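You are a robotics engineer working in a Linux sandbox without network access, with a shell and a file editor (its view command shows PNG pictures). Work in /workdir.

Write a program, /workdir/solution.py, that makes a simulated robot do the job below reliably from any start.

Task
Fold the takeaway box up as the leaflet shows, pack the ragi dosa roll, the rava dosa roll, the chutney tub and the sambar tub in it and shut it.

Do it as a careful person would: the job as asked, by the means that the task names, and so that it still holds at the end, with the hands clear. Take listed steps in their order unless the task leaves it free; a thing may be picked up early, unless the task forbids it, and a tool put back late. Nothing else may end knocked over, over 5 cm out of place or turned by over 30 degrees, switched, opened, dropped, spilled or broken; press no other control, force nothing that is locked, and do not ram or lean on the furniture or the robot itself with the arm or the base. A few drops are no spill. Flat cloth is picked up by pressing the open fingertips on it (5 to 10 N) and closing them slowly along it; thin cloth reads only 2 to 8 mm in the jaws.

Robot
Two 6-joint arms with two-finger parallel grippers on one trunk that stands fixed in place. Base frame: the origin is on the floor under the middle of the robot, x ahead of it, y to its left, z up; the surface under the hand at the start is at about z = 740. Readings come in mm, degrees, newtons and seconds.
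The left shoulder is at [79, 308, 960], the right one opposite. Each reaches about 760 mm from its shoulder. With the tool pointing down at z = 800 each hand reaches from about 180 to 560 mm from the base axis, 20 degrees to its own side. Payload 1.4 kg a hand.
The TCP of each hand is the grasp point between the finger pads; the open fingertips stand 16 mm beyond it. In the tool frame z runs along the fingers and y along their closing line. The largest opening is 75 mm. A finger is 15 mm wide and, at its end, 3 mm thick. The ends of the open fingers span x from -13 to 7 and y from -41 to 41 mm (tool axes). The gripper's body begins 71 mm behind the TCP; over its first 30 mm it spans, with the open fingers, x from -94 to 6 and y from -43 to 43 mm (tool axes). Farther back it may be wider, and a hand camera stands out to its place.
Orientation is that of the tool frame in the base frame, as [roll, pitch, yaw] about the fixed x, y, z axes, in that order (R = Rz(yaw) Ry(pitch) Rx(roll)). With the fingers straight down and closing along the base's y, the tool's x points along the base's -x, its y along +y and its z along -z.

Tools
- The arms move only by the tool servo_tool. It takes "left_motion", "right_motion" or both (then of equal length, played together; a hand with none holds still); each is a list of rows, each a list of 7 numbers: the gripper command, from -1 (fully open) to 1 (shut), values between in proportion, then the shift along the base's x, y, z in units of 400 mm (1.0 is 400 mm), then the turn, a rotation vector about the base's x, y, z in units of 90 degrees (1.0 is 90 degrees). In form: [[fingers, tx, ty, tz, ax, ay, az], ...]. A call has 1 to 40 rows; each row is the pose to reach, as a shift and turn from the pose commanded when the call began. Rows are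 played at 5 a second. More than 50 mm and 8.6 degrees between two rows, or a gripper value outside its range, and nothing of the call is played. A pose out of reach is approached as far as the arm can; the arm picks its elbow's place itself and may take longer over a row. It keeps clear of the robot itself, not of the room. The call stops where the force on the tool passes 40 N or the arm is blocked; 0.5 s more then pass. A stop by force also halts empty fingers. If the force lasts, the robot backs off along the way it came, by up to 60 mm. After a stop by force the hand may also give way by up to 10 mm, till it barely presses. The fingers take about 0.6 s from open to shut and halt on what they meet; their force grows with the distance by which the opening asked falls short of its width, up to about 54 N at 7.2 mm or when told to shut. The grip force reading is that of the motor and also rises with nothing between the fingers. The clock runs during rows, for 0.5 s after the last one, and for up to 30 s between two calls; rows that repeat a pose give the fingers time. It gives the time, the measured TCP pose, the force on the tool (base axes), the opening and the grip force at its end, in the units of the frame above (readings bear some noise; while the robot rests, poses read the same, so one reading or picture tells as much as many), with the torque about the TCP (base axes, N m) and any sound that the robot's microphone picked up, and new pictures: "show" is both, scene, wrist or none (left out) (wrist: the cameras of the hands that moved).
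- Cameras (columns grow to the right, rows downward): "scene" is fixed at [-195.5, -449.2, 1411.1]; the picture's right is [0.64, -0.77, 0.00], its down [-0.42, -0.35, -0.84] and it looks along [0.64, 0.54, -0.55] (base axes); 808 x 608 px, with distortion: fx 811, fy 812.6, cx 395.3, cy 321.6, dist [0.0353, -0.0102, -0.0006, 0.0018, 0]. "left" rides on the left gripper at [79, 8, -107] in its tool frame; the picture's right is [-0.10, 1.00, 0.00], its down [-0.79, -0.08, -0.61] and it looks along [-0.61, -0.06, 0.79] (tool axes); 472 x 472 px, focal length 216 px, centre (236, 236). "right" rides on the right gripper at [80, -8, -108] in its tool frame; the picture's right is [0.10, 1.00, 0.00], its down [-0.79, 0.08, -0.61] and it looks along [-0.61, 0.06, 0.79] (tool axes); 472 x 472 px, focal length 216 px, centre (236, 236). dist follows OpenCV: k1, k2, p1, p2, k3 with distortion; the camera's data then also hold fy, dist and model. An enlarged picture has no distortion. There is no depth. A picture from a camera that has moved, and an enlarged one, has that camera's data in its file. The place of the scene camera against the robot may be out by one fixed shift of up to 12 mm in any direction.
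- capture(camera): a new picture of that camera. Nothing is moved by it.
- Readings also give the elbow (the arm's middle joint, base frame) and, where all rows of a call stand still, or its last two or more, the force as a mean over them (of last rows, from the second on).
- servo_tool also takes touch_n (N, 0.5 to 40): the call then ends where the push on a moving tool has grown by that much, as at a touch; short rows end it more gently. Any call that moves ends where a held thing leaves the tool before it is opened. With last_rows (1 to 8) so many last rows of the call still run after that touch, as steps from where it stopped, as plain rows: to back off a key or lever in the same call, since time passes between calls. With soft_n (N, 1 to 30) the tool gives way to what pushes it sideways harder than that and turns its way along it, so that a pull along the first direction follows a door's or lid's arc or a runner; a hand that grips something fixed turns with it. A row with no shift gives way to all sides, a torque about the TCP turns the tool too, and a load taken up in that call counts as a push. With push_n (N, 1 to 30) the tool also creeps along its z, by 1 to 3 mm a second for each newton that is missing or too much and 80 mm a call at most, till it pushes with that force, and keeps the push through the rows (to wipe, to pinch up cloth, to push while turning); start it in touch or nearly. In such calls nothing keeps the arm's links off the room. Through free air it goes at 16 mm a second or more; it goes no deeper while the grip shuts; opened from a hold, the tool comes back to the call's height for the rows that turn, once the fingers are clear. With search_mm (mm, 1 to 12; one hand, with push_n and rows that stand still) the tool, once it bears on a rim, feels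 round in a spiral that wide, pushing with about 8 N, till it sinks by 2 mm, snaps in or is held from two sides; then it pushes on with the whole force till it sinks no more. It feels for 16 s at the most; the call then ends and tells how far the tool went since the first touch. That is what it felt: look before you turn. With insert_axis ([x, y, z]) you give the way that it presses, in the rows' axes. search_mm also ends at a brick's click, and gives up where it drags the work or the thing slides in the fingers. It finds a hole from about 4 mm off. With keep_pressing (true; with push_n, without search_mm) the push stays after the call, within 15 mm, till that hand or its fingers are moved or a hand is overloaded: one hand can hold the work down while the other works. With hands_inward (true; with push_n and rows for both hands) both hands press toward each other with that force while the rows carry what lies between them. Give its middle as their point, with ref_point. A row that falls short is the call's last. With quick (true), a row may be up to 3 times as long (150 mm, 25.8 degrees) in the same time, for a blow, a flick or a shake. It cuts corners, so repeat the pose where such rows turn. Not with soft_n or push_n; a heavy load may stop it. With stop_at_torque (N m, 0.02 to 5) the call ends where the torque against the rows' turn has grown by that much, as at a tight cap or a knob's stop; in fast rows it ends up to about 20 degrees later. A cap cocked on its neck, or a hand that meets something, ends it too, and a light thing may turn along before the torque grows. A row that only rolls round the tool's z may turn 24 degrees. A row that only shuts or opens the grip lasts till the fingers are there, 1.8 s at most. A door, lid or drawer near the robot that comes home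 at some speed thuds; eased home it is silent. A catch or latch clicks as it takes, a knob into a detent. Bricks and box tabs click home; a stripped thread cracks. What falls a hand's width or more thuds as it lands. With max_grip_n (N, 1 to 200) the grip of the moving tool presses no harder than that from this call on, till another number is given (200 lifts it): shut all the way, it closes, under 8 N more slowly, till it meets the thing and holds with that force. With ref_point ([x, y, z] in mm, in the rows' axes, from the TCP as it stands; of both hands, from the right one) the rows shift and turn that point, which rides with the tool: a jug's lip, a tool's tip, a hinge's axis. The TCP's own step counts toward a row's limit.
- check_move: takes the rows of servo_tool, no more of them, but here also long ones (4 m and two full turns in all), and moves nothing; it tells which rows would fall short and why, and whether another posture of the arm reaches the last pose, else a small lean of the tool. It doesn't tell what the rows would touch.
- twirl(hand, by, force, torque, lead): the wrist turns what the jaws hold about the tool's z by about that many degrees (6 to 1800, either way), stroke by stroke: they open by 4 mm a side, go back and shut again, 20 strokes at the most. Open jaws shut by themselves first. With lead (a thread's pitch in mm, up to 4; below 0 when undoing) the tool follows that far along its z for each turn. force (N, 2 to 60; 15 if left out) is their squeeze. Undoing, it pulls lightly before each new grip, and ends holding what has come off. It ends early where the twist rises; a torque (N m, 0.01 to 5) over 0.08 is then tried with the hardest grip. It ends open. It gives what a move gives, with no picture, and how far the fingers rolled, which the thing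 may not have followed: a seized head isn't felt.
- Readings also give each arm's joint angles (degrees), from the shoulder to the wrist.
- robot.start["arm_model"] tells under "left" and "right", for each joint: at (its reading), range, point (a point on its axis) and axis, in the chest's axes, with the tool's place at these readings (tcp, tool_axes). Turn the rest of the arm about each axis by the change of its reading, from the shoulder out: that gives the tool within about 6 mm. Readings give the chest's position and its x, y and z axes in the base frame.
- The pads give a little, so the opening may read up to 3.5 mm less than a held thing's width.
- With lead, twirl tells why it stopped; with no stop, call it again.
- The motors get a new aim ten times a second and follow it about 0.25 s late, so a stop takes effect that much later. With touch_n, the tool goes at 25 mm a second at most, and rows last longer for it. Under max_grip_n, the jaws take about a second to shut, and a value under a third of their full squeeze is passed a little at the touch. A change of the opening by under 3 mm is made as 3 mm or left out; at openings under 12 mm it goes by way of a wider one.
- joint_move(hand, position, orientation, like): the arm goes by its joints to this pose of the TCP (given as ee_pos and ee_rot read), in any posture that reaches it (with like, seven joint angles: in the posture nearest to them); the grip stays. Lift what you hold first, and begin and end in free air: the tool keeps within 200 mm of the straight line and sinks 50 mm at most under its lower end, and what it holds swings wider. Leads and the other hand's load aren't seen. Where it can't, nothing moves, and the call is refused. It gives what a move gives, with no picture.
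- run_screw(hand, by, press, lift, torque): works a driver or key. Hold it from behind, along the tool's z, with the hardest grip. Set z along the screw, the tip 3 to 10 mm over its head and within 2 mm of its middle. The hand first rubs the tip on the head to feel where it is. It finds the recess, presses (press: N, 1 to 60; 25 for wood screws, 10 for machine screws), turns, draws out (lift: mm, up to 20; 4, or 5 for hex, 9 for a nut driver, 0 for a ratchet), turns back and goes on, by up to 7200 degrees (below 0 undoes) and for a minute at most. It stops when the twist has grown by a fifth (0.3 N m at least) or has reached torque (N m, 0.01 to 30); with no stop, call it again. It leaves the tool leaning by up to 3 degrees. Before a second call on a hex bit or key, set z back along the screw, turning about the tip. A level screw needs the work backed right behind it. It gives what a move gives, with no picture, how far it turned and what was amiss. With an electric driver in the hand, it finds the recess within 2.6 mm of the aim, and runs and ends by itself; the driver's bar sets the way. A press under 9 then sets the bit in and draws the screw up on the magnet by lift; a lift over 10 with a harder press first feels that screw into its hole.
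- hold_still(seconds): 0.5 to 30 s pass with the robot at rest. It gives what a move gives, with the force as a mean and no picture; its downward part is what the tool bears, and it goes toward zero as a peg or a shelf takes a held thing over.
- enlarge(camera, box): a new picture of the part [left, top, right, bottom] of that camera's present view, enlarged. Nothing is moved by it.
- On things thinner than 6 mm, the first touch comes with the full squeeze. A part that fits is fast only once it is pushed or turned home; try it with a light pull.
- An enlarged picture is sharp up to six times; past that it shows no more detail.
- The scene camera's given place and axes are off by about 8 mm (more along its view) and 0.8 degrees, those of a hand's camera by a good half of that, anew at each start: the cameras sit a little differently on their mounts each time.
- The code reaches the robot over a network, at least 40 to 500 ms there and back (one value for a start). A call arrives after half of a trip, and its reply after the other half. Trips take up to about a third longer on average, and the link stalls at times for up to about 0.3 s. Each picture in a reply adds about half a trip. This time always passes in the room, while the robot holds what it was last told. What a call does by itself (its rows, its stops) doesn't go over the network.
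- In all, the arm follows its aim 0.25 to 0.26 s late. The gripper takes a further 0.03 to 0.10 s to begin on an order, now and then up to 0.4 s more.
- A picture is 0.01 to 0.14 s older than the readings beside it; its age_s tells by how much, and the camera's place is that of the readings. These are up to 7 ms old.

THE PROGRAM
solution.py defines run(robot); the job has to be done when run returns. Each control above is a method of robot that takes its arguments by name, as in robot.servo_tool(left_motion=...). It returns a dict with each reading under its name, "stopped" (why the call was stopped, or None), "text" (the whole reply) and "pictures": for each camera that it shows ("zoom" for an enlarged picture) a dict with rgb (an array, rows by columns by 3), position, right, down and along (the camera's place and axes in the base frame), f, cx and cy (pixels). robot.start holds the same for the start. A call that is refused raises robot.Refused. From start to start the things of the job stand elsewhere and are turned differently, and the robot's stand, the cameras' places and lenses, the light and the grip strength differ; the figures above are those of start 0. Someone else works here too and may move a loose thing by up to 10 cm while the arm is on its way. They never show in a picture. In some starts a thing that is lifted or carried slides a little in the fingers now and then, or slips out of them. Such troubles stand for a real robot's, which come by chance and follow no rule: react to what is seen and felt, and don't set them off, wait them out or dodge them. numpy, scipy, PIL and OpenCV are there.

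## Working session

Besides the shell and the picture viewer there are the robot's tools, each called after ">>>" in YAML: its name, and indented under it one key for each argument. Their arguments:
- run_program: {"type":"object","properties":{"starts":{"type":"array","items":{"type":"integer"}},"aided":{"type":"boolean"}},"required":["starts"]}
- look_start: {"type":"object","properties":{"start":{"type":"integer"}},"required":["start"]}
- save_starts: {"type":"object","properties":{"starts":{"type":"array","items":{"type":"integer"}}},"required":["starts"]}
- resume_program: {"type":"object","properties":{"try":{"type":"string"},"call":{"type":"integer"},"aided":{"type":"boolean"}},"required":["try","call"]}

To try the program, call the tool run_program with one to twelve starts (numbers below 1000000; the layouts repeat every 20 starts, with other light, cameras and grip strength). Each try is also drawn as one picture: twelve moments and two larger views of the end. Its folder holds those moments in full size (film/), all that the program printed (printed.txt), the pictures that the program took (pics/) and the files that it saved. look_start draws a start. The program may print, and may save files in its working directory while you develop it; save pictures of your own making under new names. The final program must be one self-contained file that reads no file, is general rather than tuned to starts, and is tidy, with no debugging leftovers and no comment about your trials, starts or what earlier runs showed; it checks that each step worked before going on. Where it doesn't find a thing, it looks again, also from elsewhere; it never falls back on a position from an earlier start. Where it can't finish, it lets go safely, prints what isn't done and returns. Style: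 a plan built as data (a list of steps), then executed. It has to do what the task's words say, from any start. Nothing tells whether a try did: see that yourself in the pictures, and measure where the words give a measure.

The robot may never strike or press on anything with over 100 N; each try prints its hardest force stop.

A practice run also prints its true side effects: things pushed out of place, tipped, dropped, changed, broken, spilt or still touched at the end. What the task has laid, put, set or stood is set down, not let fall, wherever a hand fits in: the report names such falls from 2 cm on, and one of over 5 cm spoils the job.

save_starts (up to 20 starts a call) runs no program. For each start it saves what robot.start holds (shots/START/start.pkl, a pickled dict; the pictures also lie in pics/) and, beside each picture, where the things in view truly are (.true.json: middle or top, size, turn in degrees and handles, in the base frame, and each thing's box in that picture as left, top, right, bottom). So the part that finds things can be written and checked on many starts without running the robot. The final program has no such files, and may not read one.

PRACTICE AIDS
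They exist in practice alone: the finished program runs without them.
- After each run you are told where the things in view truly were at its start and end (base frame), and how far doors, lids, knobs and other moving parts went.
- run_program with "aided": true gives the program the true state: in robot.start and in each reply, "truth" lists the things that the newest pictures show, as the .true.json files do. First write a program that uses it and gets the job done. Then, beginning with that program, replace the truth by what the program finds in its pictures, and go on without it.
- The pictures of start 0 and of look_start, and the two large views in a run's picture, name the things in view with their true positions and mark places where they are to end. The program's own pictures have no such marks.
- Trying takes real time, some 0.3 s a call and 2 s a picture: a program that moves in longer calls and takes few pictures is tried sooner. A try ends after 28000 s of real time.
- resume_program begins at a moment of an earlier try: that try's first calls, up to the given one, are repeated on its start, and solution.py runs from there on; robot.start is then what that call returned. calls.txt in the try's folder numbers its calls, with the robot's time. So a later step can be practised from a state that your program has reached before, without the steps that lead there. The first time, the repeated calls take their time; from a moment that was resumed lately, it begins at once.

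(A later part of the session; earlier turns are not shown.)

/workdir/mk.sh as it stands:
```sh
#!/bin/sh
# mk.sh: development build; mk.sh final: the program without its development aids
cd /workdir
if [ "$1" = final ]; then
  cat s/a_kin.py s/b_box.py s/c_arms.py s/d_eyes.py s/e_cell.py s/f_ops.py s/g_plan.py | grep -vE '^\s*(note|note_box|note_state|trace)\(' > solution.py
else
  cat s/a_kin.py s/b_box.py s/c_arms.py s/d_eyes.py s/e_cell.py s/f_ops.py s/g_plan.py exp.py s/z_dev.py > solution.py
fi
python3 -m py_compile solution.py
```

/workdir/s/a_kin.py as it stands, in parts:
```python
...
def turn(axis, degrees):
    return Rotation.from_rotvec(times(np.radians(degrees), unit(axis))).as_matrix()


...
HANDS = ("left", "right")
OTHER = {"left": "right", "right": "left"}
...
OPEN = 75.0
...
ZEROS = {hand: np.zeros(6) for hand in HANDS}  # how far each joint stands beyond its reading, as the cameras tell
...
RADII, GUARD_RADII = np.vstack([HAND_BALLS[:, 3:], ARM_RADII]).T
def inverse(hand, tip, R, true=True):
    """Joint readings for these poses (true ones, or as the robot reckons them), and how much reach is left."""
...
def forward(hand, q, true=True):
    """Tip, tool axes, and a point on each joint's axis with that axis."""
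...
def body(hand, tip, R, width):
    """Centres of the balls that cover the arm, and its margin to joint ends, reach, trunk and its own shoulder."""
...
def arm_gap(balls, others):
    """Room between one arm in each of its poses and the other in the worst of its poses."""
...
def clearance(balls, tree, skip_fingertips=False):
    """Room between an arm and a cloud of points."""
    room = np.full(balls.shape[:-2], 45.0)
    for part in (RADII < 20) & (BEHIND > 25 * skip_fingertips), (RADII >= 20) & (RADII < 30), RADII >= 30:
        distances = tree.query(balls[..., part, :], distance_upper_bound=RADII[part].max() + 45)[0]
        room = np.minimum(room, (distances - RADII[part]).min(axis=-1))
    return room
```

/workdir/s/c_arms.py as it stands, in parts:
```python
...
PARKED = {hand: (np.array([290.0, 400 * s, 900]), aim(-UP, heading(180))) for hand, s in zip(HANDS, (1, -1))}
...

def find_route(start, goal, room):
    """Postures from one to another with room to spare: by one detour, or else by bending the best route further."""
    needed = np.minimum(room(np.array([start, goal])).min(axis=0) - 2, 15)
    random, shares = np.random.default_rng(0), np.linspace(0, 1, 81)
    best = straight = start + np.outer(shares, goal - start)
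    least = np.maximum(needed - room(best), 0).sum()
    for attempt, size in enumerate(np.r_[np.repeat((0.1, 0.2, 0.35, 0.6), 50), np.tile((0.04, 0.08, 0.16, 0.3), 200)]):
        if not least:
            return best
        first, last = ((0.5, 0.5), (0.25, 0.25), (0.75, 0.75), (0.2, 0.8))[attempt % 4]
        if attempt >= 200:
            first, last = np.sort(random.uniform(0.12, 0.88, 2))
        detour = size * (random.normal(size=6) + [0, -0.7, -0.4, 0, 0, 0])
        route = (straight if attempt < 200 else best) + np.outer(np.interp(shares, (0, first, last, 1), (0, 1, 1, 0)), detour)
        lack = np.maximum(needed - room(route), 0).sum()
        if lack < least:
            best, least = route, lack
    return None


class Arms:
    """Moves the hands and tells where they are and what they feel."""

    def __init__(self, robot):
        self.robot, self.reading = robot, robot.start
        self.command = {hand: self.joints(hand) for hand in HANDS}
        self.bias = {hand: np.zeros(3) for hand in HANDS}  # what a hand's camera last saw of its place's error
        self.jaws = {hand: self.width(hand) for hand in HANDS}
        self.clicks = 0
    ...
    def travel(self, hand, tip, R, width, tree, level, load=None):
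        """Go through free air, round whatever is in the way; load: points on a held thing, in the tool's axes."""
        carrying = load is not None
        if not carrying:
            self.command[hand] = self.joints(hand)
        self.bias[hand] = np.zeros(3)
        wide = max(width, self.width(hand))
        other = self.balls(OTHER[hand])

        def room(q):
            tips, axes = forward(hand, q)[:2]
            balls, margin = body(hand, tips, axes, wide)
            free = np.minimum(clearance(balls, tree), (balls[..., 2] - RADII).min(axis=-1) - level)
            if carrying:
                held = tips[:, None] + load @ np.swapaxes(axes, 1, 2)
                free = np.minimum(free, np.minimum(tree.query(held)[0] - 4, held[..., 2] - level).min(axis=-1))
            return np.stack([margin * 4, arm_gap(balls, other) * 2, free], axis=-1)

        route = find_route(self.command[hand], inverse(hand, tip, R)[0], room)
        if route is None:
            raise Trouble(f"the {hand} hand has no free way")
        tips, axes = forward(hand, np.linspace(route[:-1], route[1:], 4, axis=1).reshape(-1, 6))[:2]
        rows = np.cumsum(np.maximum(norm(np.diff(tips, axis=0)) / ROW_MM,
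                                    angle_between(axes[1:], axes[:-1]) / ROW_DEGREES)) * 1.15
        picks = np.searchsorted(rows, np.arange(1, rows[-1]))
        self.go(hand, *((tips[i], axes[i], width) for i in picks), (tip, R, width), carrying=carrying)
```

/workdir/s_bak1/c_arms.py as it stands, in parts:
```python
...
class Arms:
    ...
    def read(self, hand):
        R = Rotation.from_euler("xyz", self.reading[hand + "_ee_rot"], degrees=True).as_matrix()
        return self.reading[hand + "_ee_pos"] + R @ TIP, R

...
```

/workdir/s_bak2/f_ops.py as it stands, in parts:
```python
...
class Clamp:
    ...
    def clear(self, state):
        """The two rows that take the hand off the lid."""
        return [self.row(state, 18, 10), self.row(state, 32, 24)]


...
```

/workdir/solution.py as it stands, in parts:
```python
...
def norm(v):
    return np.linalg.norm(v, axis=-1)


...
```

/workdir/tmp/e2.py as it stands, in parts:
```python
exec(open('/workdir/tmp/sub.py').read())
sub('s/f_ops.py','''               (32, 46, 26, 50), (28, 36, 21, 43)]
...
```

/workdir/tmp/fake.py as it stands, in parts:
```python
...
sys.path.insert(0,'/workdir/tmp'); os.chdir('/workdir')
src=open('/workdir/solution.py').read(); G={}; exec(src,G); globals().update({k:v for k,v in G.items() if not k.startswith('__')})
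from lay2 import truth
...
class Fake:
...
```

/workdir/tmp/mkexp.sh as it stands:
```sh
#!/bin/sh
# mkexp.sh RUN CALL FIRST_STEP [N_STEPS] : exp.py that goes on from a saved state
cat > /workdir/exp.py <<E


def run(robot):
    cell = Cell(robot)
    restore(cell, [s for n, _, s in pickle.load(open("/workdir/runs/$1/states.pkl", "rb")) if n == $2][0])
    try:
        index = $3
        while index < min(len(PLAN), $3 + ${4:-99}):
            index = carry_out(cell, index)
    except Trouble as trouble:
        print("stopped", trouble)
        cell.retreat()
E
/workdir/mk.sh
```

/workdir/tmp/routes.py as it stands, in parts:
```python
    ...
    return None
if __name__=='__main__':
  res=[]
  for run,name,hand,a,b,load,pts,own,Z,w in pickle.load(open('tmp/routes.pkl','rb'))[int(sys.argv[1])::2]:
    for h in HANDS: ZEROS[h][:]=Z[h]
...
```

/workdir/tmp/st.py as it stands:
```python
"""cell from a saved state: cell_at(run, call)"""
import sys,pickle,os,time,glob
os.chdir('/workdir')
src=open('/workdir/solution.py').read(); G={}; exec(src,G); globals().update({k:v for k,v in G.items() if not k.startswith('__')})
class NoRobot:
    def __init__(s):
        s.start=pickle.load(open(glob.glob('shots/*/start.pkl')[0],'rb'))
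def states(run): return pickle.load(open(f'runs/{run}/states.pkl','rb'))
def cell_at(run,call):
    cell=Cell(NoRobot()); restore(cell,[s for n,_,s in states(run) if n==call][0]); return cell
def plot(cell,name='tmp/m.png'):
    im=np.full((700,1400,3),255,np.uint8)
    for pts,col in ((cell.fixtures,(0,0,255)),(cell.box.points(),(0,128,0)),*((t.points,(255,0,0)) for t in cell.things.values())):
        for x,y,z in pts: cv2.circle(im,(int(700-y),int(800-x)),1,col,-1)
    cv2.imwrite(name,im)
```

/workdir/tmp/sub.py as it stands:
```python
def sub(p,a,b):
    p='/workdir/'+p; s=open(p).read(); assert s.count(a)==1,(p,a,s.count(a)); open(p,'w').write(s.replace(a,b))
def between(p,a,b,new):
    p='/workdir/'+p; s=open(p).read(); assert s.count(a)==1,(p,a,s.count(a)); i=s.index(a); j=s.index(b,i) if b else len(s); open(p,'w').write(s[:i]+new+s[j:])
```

```bash
cd /workdir; cat > tmp/routes2.py <<'E'
exec(open('/workdir/tmp/routes.py').read().split("if __name__")[0])
def v3(hand, start, goal, room, K=0.5):
    needed = np.minimum(room(np.array([start, goal])).min(axis=0) - 2, 15)
    random, shares = np.random.default_rng(0), np.linspace(0, 1, 61)
    best = straight = start + np.outer(shares, goal - start)
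    def rate(route):
        return np.maximum(needed - room(route), 0).sum(), forward(hand,route)[0][:,2].max()
    least, top = rate(best)
    for attempt in range(1000):
        if not least:
            return best
        bump = np.interp(shares, (0, *np.sort(random.uniform(0.12, 0.88, 2)), 1), (0, 1, 1, 0))
        size=random.uniform(0.15, 1)
        tips,R=forward(hand,straight+(best-straight)*random.choice((1,1,1,0.8,0.5)))[:2]
        route = inverse(hand, tips+np.outer(bump, size*random.normal((0,0,15),(70,70,30))), turn(random.normal(size=3)*[1,1,3], bump*size*25)@R)[0]
        lack, height = rate(route)
        if lack + K*height*(1-attempt/800) < least + K*top*(1-attempt/800):
            best, least, top = route, lack, height
    return None
res=[]
for run,name,hand,a,b,load,pts,own,Z,w in pickle.load(open('tmp/routes.pkl','rb'))[int(sys.argv[1])::2]:
    for h in HANDS: ZEROS[h][:]=Z[h]
    tree=cKDTree(pts[cKDTree(own).query(pts)[0]>1e-6]); level=740; other=body(OTHER[hand],*PARKED[OTHER[hand]],OPEN)[0]
    N=[0]
    def room(q):
        N[0]+=1
        tips, axes = forward(hand, q)[:2]
        balls, margin = body(hand, tips, axes, w)
        free = np.minimum(clearance(balls, tree), (balls[..., 2] - RADII).min(axis=-1) - level)
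        held = tips[:, None] + load @ np.swapaxes(axes, 1, 2)
        free = np.minimum(free, np.minimum(tree.query(held)[0] - 4, held[..., 2] - level).min(axis=-1))
        return np.stack([margin * 4, arm_gap(balls, other) * 2, free], axis=-1)
    o=[]
    for K in (0,1):
        N[0]=0; r=v3(hand,a,b,room,K); o+=[-1 if r is None else forward(hand,r)[0][:,2].max()-740,N[0]]
    res.append(o)
    if o[1]>3: print(run,name[:4],np.round(o).astype(int),end='; ')
print(); print(np.mean(res,axis=0))
E
export OMP_NUM_THREADS=1; time (python3 tmp/routes2.py 0 > tmp/r0.txt & python3 tmp/routes2.py 1 > tmp/r1.txt; wait); cat tmp/r0.txt tmp/r1.txt | sed 's/_start//g'
```

```text
086100 ragi [103   8 103   8]; 086100 chut [118   8 118   8]; 086104 ragi [127   8 117  18]; 086104 chut [112   8 112   8]; 086112 ragi [297  59 245 145]; 086112 samb [117   8 117   8]; 086115 rava [107   8 107   8]; 086115 samb [123   9 123   9]; 086118 rava [108   8  92  10]; 086118 samb [120   8 120   8]; 086122 rava [159  13 124  26]; 086122 samb [88  6 83 59]; 086123 rava [107   8 102  26]; 086123 samb [119   8 119   8]; 086127 rava [126  10 118  22]; 086127 samb [127   8 127   8]; 086129 rava [98  6 92 11]; 086129 samb [115   8 115   8]; 086133 rava [114   8 114   8]; 086133 samb [141  19 141  19]; 086137 rava [88  9 88  9]; 086137 samb [120   8  92   9]; 106141 rava [113   8 113   8]; 106141 samb [ 89   6  81 261]; 106143 rava [114   8 114   8]; 106143 samb [96  6 96  6]; 106145 rava [105   8 105   8]; 106145 samb [118   8 118   8]; 106146 rava [108   8 108   8]; 106146 samb [82  5 82  5]; 106148 rava [115   8 115   8]; 106148 samb [121   8 121   8]; 106150 rava [106   9 106   9]; 106151 ragi [108   8  81 273]; 106151 chut [ 83   5  81 312]; 106154 ragi [113   8 113   8]; 106154 chut [82  5 82  5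]; 106155 ragi [151  13 102  33]; 106156 ragi [116   8 116   8]; 106159 ragi [103   8 103   8]; 106159 chut [118   8 118   8]; 
[115.7   9.3 109.7  34.2]
086100 rava [116  10 116  10]; 086100 samb [90  6 90  6]; 086104 rava [116   8 116   8]; 086104 samb [89  6 89  6]; 086112 rava [162  23 107 138]; 086115 ragi [106   8  84  90]; 086115 chut [112   8 112   8]; 086118 ragi [108   8  81 131]; 086118 chut [112   8 112   8]; 086122 ragi [111   9 111   9]; 086122 chut [89  6 89  6]; 086123 ragi [108   8  91  10]; 086123 chut [117   8  85  93]; 086127 ragi [140  26  88 665]; 086127 chut [113   8 113   8]; 086129 ragi [182  12 101  25]; 086129 chut [175  13 175  13]; 086133 ragi [131   8 131   8]; 086133 chut [113   8 113   8]; 086137 ragi [119   8  89   9]; 086137 chut [86  6 86  6]; 106141 ragi [84  5 84  5]; 106141 chut [107   8 107   8]; 106143 ragi [113   8 113   8]; 106143 chut [97  8 97  8]; 106145 ragi [107   8 107   8]; 106146 ragi [106   8  90  10]; 106146 chut [117   8 117   8]; 106148 ragi [104   8  84  25]; 106148 chut [117   8 117   8]; 106150 ragi [99  8 99  8]; 106150 chut [112   8  94  10]; 106151 rava [106   8 106   8]; 106151 samb [95  6 87  9]; 106154 rava [114   8 114   8]; 106154 samb [89  6 81  9]; 106155 rava [145  26 124  26]; 106156 rava [132  13  85  33]; 106156 samb [124   8  94  30]; 106159 rava [115   8  87   9]; 106159 samb [83  5 81  9]; 
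[112.9   9.1 100.7  36.1]
real	0m20.268s
user	0m38.903s
sys	0m0.085s
```

```bash
cd /workdir; cat > tmp/e3.py <<'E'
exec(open('/workdir/tmp/sub.py').read())
between('s/c_arms.py','def find_route(','class Arms:','''def find_route(hand, start, goal, room):
    """Postures from one to another with room to spare, found by bending the straight way bit by bit; or None."""
    needed = np.minimum(room(np.array([start, goal])).min(axis=0) - 2, 15)
    random, shares = np.random.default_rng(0), np.linspace(0, 1, 81)
    best = straight = start + np.outer(shares, goal - start)
    least = np.maximum(needed - room(best), 0).sum()
    for attempt in range(1200):
        if not least:
            return best
        first, last = np.sort(random.uniform(0.1, 0.9, 2))
        size = random.uniform(0.15, 1 + attempt / 400)
        route = straight + (best - straight) * random.choice((1, 1, 1, 0.8, 0.5, 0))
        middle = route[round(40 * (first + last))]
        tip, R = forward(hand, middle)[:2]
        detour = inverse(hand, tip + size * random.normal((0, 0, 15), (70, 70, 30)),
                         turn(random.normal(0, (1, 1, 3)), 25 * size) @ R)[0] - middle
        route += np.outer(np.interp(shares, (0, first, last, 1), (0, 1, 1, 0)), detour.clip(-0.7, 0.7))
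        lack = np.maximum(needed - room(route), 0).sum()
        if lack < least:
            best, least = route, lack
    return None


''')
sub('s/c_arms.py','find_route(self.command[hand]','find_route(hand, self.command[hand]')
E
python3 tmp/e3.py; ./mk.sh; python3 - <<'E'
s=open('/workdir/tmp/routes2.py').read()
s=s.replace("for K in (0,1):","for K in (0,):").replace("r=v3(hand,a,b,room,K)","r=find_route(hand,a,b,room)").replace("if o[1]>3","if o[1]>20 or o[0]>150")
open('/workdir/tmp/routes3.py','w').write(s)
E
export OMP_NUM_THREADS=1; (python3 tmp/routes3.py 0 > tmp/r0.txt & python3 tmp/routes3.py 1 > tmp/r1.txt; wait); cat tmp/r0.txt tmp/r1.txt | sed 's/_start//g'; tail -8 tmp/fake.py
```

```text
086112 ragi [306  62]; 086129 samb [152  13]; 086133 samb [250  23]; 106150 rava [115  27]; 106155 ragi [109  27]; 
[120.9  10.6]
086112 rava [222  33]; 086127 ragi [95 26]; 086129 chut [155  13]; 106143 chut [104  50]; 106150 ragi [95 26]; 106155 rava [185  74]; 
[116.8  12.1]
    if w[0]=='arrange': print(AB(w[1] or 'N O N E'),'%.0f'%w[3],*(['->%.0f,%.0f,%.0f'%tuple(w[4])] if w[4] is not None else []),end=' | ',flush=True)
G['note']=note_
if __name__=='__main__':
  for i in map(int,sys.argv[1:]):
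    t=time.time(); f=Fake(i); print(f'== {i}',end=' ')
    G['_run'](f)
    print('   calls',f.calls,'cpu',round(time.time()-t))
  import resource; print('peak MB',resource.getrusage(resource.RUSAGE_SELF).ru_maxrss//1024)
```

```bash
cd /workdir; sed -i "s#src=open('/workdir/solution.py').read()#src=open(os.environ.get('SOL','/workdir/solution.py')).read()#" tmp/fake.py; cp solution.py tmp/sol_a.py; cat > tmp/cmproute.py <<'E'
import sys; sys.path.insert(0,'/workdir/tmp')
from fake import *
import fake
new=G['find_route']; R=[]
def old(hand,start,goal,room):
    def line(stops, count): return np.concatenate([np.linspace(a, b, count) for a, b in zip(stops, stops[1:])])
    needed = np.minimum(room(np.array([start, goal])).min(axis=0) - 2, 15)
    random = np.random.default_rng(0); routes = [[start, goal]]
    for spread_ in (0.1, 0.2, 0.35, 0.6):
        for shares in [(0.5,), (0.25,), (0.75,), (0.2, 0.8)] * 15:
            detour = random.normal(0, spread_, 6) + spread_ * np.array([0, -0.7, -0.4, 0, 0, 0])
            routes.append([start, *(start + (goal - start) * k + detour for k in shares), goal])
    r=next((r for r in routes if (room(line(r, 25)) >= needed).all()), None)
    return None if r is None else line(r,40)
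def both(hand,start,goal,room):
    o=[]
    for fn in (old,new):
        N=[0]
        def rm(q): N[0]+=1; return room(q)
        r=fn(hand,start,goal,rm)
        o+=[N[0],-1 if r is None else norm(np.diff(forward(hand,r)[0],axis=0)).sum(), -1 if r is None else room(r)[8:-8,2].min()]
    R.append(o); return r
G['find_route']=both; G['note']=lambda *a,**k:0
for i in map(int,sys.argv[1:]):
    R.clear(); G['_run'](Fake(i)); A=np.array(R); hard=A[(A[:,0]>2)|(A[:,3]>2)]
    print(i,len(A),len(hard),'mean',hard.mean(axis=0),'max',hard.max(axis=0),'fails',(A[:,1]<0).sum(),(A[:,4]<0).sum(),flush=True)
E
export OMP_NUM_THREADS=1 SOL=/workdir/tmp/sol_a.py; (python3 tmp/cmproute.py 0 11 19 > tmp/c0.txt 2>&1 &) ; (python3 tmp/cmproute.py 14 17 12 > tmp/c1.txt 2>&1 &) ; tmp/mkexp.sh 106_start140 499 2 1
```

```text
(no output)
```

>>> resume_program:
  try: "106_start140"
  call: 499
  aided: true

```text
start 140: the program ran to its end; ended at 1057 s after 79 calls; force stops 1, the hardest at 40 N; side effects: none; picture: runs/107_start140/film.png
truly, at the start (base frame, mm): takeaway box middle [418.0, 252.0, 741.0], turned 159.0 degrees; ragi dosa roll middle [458.0, -244.0, 756.0], turned 6.0 degrees; takeaway box inside top [417.0, 251.0, 743.0], turned 159.0 degrees; rava dosa roll middle [518.0, -239.0, 756.0], turned 3.0 degrees; chutney tub middle [290.0, 537.0, 754.0], turned 5.0 degrees; sambar tub middle [439.0, 530.0, 754.0], turned 143.0 degrees; steel dosa platter middle [488.0, -241.0, 744.0], turned 4.0 degrees; takeaway box right front ear middle [353.0, 410.0, 741.0], turned to -0.0 degrees (shut 90.0, open 0.0); takeaway box lid flap middle [288.0, -78.0, 741.0], turned to 0.0 degrees (shut 90.0, open 0.0); takeaway box inner wall middle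 [485.0, 422.0, 741.0], turned to -0.0 degrees (shut 90.0, open 0.0); takeaway box right side middle [308.0, 296.0, 741.0], turned to 0.0 degrees (shut 90.0, open 0.0); takeaway box wall top middle [474.0, 395.0, 741.0], turned to -0.0 degrees (shut 90.0, open 0.0); takeaway box front wall middle [463.0, 367.0, 741.0], turned to -0.0 degrees (shut 90.0, open 0.0); takeaway box left lid wing middle [429.0, -15.0, 741.0], turned to 0.0 degrees (shut 90.0, open 0.0); takeaway box lid middle [330.0, 28.0, 741.0], turned to 0.0 degrees (shut 90.0, open 0.0)
truly, at the end (base frame, mm): takeaway box middle [355.0, 21.0, 741.0], turned 160.0 degrees; ragi dosa roll middle [458.0, -244.0, 756.0], turned 6.0 degrees; takeaway box inside top [355.0, 19.0, 743.0], turned 160.0 degrees; rava dosa roll middle [518.0, -239.0, 756.0], turned 3.0 degrees; chutney tub middle [290.0, 537.0, 754.0], turned 5.0 degrees; sambar tub middle [439.0, 530.0, 754.0], turned 143.0 degrees; takeaway box lid flap middle [235.0, -313.0, 742.0], turned to 0.0 degrees (shut 90.0, open 0.0); takeaway box left lid wing middle [374.0, -246.0, 742.0], turned to 0.1 degrees (shut 90.0, open 0.0); takeaway box lid middle [274.0, -206.0, 742.0], turned to -0.0 degrees (shut 90.0, open 0.0); steel dosa platter middle [488.0, -241.0, 744.0], turned 4.0 degrees; takeaway box right lid wing middle [171.0, -173.0, 742.0], turned to 0.1 degrees (shut 90.0, open 0.0); takeaway box wall top middle [387.0, 109.0, 794.0], turned to 91.1 degrees (shut 90.0, open 0.0); takeaway box front wall middle [388.0, 112.0, 768.0], turned to 89.5 degrees (shut 90.0, open 0.0); takeaway box inner wall middle [386.0, 105.0, 768.0], turned to 88.1 degrees (shut 90.0, open 0.0); takeaway box back wall middle [314.0, -95.0, 742.0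], turned to 0.0 degrees (shut 90.0, open 0.0); takeaway box left back ear middle [383.0, -87.0, 768.0], turned to 92.2 degrees (shut 90.0, open 0.0)
truly, parts that move: takeaway box right front ear turns from 90 (shut) to 0 (open) degrees: -0 at the start, -78.8 to 162.3 on the way, 89.6 at the end; takeaway box lid flap turns from 90 (shut) to 0 (open) degrees: 0 at the start, 0 to 0 on the way, 0 at the end; takeaway box inner wall turns from 90 (shut) to 0 (open) degrees: -0 at the start, -0 to 111.7 on the way, 88.1 at the end; takeaway box right side turns from 90 (shut) to 0 (open) degrees: 0 at the start, 0 to 162.1 on the way, 89.3 at the end; takeaway box wall top turns from 90 (shut) to 0 (open) degrees: -0 at the start, -0 to 98.1 on the way, 91.1 at the end; takeaway box front wall turns from 90 (shut) to 0 (open) degrees: -0 at the start, -0 to 90.5 on the way, 89.5 at the end; takeaway box left lid wing turns from 90 (shut) to 0 (open) degrees: 0 at the start, 0 to 0.1 on the way, 0.1 at the end; takeaway box lid turns from 90 (shut) to 0 (open) degrees: 0 at the start, -0.3 to 0 on the way, -0 at the end
1057s fw 87 (90) |
```

```bash
cd /workdir; : > exp.py; ./mk.sh; wc -l solution.py s/*.py; ls tmp/c0.txt tmp/c1.txt; wc -l tmp/c0.txt tmp/c1.txt; tail -30 tmp/c0.txt; tail -30 tmp/c1.txt; ps aux | grep python | head
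```

```text
  2338 solution.py
   192 s/a_kin.py
   103 s/b_box.py
   154 s/c_arms.py
   410 s/d_eyes.py
   422 s/e_cell.py
   849 s/f_ops.py
   126 s/g_plan.py
    82 s/z_dev.py
  4676 total
tmp/c0.txt
tmp/c1.txt
   6 tmp/c0.txt
   6 tmp/c1.txt
  12 total
 LOW MARGIN right -10 [297.8  76.5 783.7] LOW MARGIN right -12 [304.4  34.4 695.8] LOW MARGIN right -43 [304.4  34.4 780.8]The box is folded, packed and shut.
0 125 7 mean [ 26.7 480.6  17.6   6.4 434.6  24.3] max [118.  805.1  34.7   8.  504.5  45. ] fails 0 0
 LOW MARGIN right -32 [293.8  29.6 781.2] LOW MARGIN left -7 [304.4 125.3 728. ] LOW MARGIN left -12 [304.4 125.3 813. ]The box is folded, packed and shut.
11 119 7 mean [ 50.6 492.2  18.5   8.4 445.1  21.6] max [177.  923.6  34.7  23.  622.9  45. ] fails 0 0
 LOW MARGIN right -9 [281.9  -4.5 699.1] LOW MARGIN right -9 [281.9  -4.5 699.1] LOW MARGIN right -9 [281.9  -4.5 699.1] LOW MARGIN right -9 [281.9  -4.5 699.1] LOW MARGIN right -9 [281.9  -4.5 699.1] LOW MARGIN right -9 [281.9  -4.5 699.1] LOW MARGIN right -9 [281.9  -4.5 699.1] LOW MARGIN right -9 [285.4  -4.8 700.4] LOW MARGIN right -9 [285.4  -4.8 700.4] LOW MARGIN right -9 [285.4  -4.8 700.4] LOW MARGIN right -9 [285.4  -4.8 700.4] LOW MARGIN right -9 [285.4  -4.8 700.4] LOW MARGIN right -9 [281.9  -4.5 699.1] LOW MARGIN right -9 [281.9  -4.5 699.1] LOW MARGIN right -9 [281.9  -4.5 699.1] LOW MARGIN right -9 [281.9  -4.5 699.1] LOW MARGIN right -9 [281.9  -4.5 699.1] LOW MARGIN right -9 [281.9  -4.5 699.1] LOW MARGIN right -39 [281.9  -4.5 784.1] LOW MARGIN left -7 [304.4 125.3 728. ] LOW MARGIN left -12 [304.4 125.3 813. ]The box is folded, packed and shut.
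19 115 8 mean [ 17.9 459.2  20.8   6.2 450.   19.2] max [ 69.  577.2  39.2  10.  498.5  30.2] fails 0 0
 LOW MARGIN right -3 [292.3  95.1 690.2] LOW MARGIN right -3 [292.3  95.1 690.2] LOW MARGIN right -3 [292.3  95.1 690.2] LOW MARGIN right -3 [292.3  95.1 690.2] LOW MARGIN right -3 [292.3  95.1 690.2] LOW MARGIN right -3 [292.3  95.1 690.2] LOW MARGIN right -3 [292.3  95.1 690.2] LOW MARGIN right -3 [292.3  95.1 690.2] LOW MARGIN right -3 [292.3  95.1 690.2] LOW MARGIN right -3 [292.3  95.1 690.2] LOW MARGIN right -3 [292.3  95.1 690.2] LOW MARGIN right -3 [292.3  95.1 690.2] LOW MARGIN right -3 [292.3  95.1 690.2] LOW MARGIN right -36 [292.3  95.1 775.2]The box is folded, packed and shut.
14 115 7 mean [ 30.6 425.6  20.    6.3 447.3  26.5] max [ 84.  519.3  28.1   8.  514.6  45. ] fails 0 0
 LOW MARGIN left -12 [294.9 -36.  787.8]The box is folded, packed and shut.
17 115 8 mean [ 24.4 424.   16.9   6.1 443.1  24.4] max [117.  575.   34.7  13.  628.   45. ] fails 0 0
 LOW MARGIN right -12 [294.9  36.  787.8]The box is folded, packed and shut.
12 117 7 mean [ 69.  620.1  22.9  11.  534.6  27.8] max [158.  923.3  45.   23.  722.6  43.8] fails 0 0
agent    20310  0.0  0.0   4320  2628 ?        S    09:37   0:00 grep python
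```

```bash
cd /workdir; cat s/c_arms.py; cat tmp/dry.sh; cat mk.sh
```

```text
# ------------------------------------------------------------------ motion

ROW_MM, ROW_DEGREES, ROWS_A_CALL = 44.0, 7.5, 22
PARKED = {hand: (np.array([290.0, 400 * s, 900]), aim(-UP, heading(180))) for hand, s in zip(HANDS, (1, -1))}


class Trouble(Exception):
    """A step did not go as planned."""


def angle_between(R0, R1):
    return np.degrees(np.arccos(np.clip((np.sum(R0 * R1, axis=(-1, -2)) - 1) / 2, -1, 1)))


def find_route(hand, start, goal, room):
    """Postures from one to another with room to spare, found by bending the straight way bit by bit; or None."""
    needed = np.minimum(room(np.array([start, goal])).min(axis=0) - 2, 15)
    random, shares = np.random.default_rng(0), np.linspace(0, 1, 81)
    best = straight = start + np.outer(shares, goal - start)
    least = np.maximum(needed - room(best), 0).sum()
    for attempt in range(1200):
        if not least:
            return best
        first, last = np.sort(random.uniform(0.1, 0.9, 2))
        size = random.uniform(0.15, 1 + attempt / 400)
        route = straight + (best - straight) * random.choice((1, 1, 1, 0.8, 0.5, 0))
        middle = route[round(40 * (first + last))]
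        tip, R = forward(hand, middle)[:2]
        detour = inverse(hand, tip + size * random.normal((0, 0, 15), (70, 70, 30)),
                         turn(random.normal(0, (1, 1, 3)), 25 * size) @ R)[0] - middle
        route += np.outer(np.interp(shares, (0, first, last, 1), (0, 1, 1, 0)), detour.clip(-0.7, 0.7))
        lack = np.maximum(needed - room(route), 0).sum()
        if lack < least:
            best, least = route, lack
    return None


class Arms:
    """Moves the hands and tells where they are and what they feel."""

    def __init__(self, robot):
        self.robot, self.reading = robot, robot.start
        self.command = {hand: self.joints(hand) for hand in HANDS}
        self.bias = {hand: np.zeros(3) for hand in HANDS}  # what a hand's camera last saw of its place's error
        self.jaws = {hand: self.width(hand) for hand in HANDS}
        self.clicks = 0

    def joints(self, hand):
        R = Rotation.from_euler("xyz", self.reading[hand + "_ee_rot"], degrees=True).as_matrix()
        return inverse(hand, self.reading[hand + "_ee_pos"] + R @ TIP, R, true=False)[0]

    def sent(self, hand):
        tip, R = forward(hand, self.command[hand])[:2]
        return tip + self.bias[hand], R

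    def width(self, hand):
        return float(np.clip(self.reading[hand + "_width"], 0, OPEN))

    def grip(self, hand):
        return self.reading[hand + "_finger_force"]

    def pose(self, hand):
        q = self.joints(hand)
        tip, R = forward(hand, q - FLEX * (self.command[hand] - q))[:2]
        return tip + self.bias[hand], R

    def force(self, hand, at):
        """The force with which a hand pushes at a point, from how far its joints lag."""
        q, weight = self.joints(hand), np.array([1, 1, 1, 5, 5, 5])
        torque = (self.command[hand] - q) * STIFFNESS
        return np.linalg.lstsq(levers(hand, q, at) * weight[:, None], torque * weight, rcond=None)[0]

    def balls(self, hand):
        return body(hand, *self.sent(hand), self.jaws[hand])[0]

    def move(self, paths, step=ROW_MM, rest=0, carrying=False, **options):
        """Play each hand's list of (tip, axes, opening) together; what is left out stays as it is."""
        rows = {hand: [] for hand in paths}
        last = {hand: (*self.sent(hand), self.jaws[hand]) for hand in paths}
        for i in range(max(map(len, paths.values()))):
            goals = {hand: tuple(old if new is None else new for old, new in
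                                 itertools.zip_longest(last[hand], path[min(i, len(path) - 1)]))
                     for hand, path in paths.items()}
            count = int(max(max(norm(goals[hand][0] - last[hand][0]) / step,
                                angle_between(goals[hand][1], last[hand][1]) / ROW_DEGREES) for hand in paths)) + 1
            for hand, (tip, R, width) in goals.items():
                tip0, R0, _ = last[hand]
                swing = Rotation.from_matrix(R @ R0.T).as_rotvec()
                rows[hand] += [(tip0 + (tip - tip0) * k, Rotation.from_rotvec(swing * k).as_matrix() @ R0, width)
                               for k in np.arange(1, count + 1) / count]
            last = goals
        rows = {hand: way + way[-1:] * rest for hand, way in rows.items()}
        for first in range(0, len(next(iter(rows.values()))), ROWS_A_CALL):
            self.play({hand: way[first:first + ROWS_A_CALL] for hand, way in rows.items()}, step, carrying, options)

    def play(self, rows, step, carrying, options):
        motions, postures = {}, {}
        for hand, way in rows.items():
            tips, R, widths = map(np.array, zip(*way))
            q = np.vstack([self.command[hand], inverse(hand, tips - self.bias[hand], R)[0]])
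            tips, R = forward(hand, q, true=False)[:2]
            shifts, turns = tips - tips[0] - (R - R[0]) @ TIP, Rotation.from_matrix(R @ R[0].T).as_rotvec()
            motions[hand + "_motion"] = np.c_[1 - 2 * widths / OPEN, shifts[1:] / 400, turns[1:] / (np.pi / 2)].tolist()
            postures[hand] = q
        try:
            self.reading = self.robot.servo_tool(**motions, **options)
        except self.robot.Refused as refusal:
            raise Trouble(f"a move was refused: {refusal}")
        self.clicks += str(self.reading.get("heard")).count("click")
        stopped = self.reading["stopped"]
        short = re.findall(r"(left|right) hand out of reach\D*(\d+)", self.reading["text"])
        for hand, row in short:
            BARRED[hand].append(postures[hand][int(row)])
        for hand, way in rows.items():
            self.command[hand], self.jaws[hand] = postures[hand][-1], way[-1][2]
        for hand in HANDS if stopped else dict(short):  # a stop lets both arms go slack, moving or not
            self.command[hand] = self.joints(hand)
        if stopped and "left the tool" in stopped and not carrying:
            row = int(re.search(r"row (\d+)", stopped).group(1))
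            self.move({hand: way[min(row, len(way)) - 1:] for hand, way in rows.items()}, step, 0, carrying, **options)
        elif stopped or short:
            raise Trouble(stopped or f"the {short[0][0]} hand fell short")

    def go(self, hand, *path, **options):
        self.move({hand: path}, **options)

    def travel(self, hand, tip, R, width, tree, level, load=None):
        """Go through free air, round whatever is in the way; load: points on a held thing, in the tool's axes."""
        carrying = load is not None
        if not carrying:
            self.command[hand] = self.joints(hand)
        self.bias[hand] = np.zeros(3)
        wide = max(width, self.width(hand))
        other = self.balls(OTHER[hand])

        def room(q):
            tips, axes = forward(hand, q)[:2]
            balls, margin = body(hand, tips, axes, wide)
            free = np.minimum(clearance(balls, tree), (balls[..., 2] - RADII).min(axis=-1) - level)
            if carrying:
                held = tips[:, None] + load @ np.swapaxes(axes, 1, 2)
                free = np.minimum(free, np.minimum(tree.query(held)[0] - 4, held[..., 2] - level).min(axis=-1))
            return np.stack([margin * 4, arm_gap(balls, other) * 2, free], axis=-1)

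        route = find_route(hand, self.command[hand], inverse(hand, tip, R)[0], room)
        if route is None:
            raise Trouble(f"the {hand} hand has no free way")
        tips, axes = forward(hand, np.linspace(route[:-1], route[1:], 4, axis=1).reshape(-1, 6))[:2]
        rows = np.cumsum(np.maximum(norm(np.diff(tips, axis=0)) / ROW_MM,
                                    angle_between(axes[1:], axes[:-1]) / ROW_DEGREES)) * 1.15
        picks = np.searchsorted(rows, np.arange(1, rows[-1]))
        self.go(hand, *((tips[i], axes[i], width) for i in picks), (tip, R, width), carrying=carrying)

#!/bin/bash
# dry.sh N... : dry runs on two cores
cd /workdir; export OMP_NUM_THREADS=1 OPENBLAS_NUM_THREADS=1
printf "%s\n" "$@" | xargs -P2 -I{} sh -c 'python3 tmp/fake.py {} > tmp/dry{}.txt 2>&1'
for i in "$@"; do grep -v "^peak" tmp/dry$i.txt | sed 's/ *LOW MARGIN \(.\)[a-z]* \(-[0-9]*\) \[[^]]*\]//g; s/Not done:.*//; s/The box is folded, packed and shut./OK/' | tr '\n' ' ' | cut -c1-650; echo; done
#!/bin/sh
# mk.sh: development build; mk.sh final: the program without its development aids
cd /workdir
if [ "$1" = final ]; then
  cat s/a_kin.py s/b_box.py s/c_arms.py s/d_eyes.py s/e_cell.py s/f_ops.py s/g_plan.py | grep -vE '^\s*(note|note_box|note_state|trace)\(' > solution.py
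else
  cat s/a_kin.py s/b_box.py s/c_arms.py s/d_eyes.py s/e_cell.py s/f_ops.py s/g_plan.py exp.py s/z_dev.py > solution.py
fi
python3 -m py_compile solution.py
```

```bash
cd /workdir; rm -rf s_bak12; cp -r s s_bak12; tmp/dry.sh 0 8
```

```text
== 0 rs 24 ->370,100,158 | rs 18 | ls 14 ->350,100,160 |rfe 30 | lfe 25 | lfe 30 |lbe 22 | lbe 24 | rbe 16 ->390,240,180 | rbe 17 ->390,20,150 | fw 15 ->350,20,160 | fw 19 | fw 19 | fw 19 | fw 19 | fw 19 | fw 19 | fw 19 | bw 16 ->370,200,170 | llw 14 ->365,0,280 | rlw 15 ->365,40,260 | lf 18 | rdr 25 | rdr 28 | ct 37 | st 30 | l 20 ->365,0,268 | l 18 | OK    calls 786 cpu 58 

== 8 ls 28 ->390,-40,17 | ls 33 | rs 15 ->350,-60,10 |rbe 33 ->390,-40,0 | rfe 31 | lfe 30 | lfe 30 | lbe 20 | lbe 24 | fw 24 ->390,-40,-10 | fw 28 | fw 28 | fw 28 | fw 28 | fw 28 | fw 28 | fw 28 | bw 26 ->390,-100,0 | llw 17 ->365,0,-80 | rlw 17 ->365,40,-100 | lf 18 |rdr 25 | rdr 28 | ct 44 | st 30 | l 20 ->365,0,-88 | l 18 | OK    calls 755 cpu 60 
```

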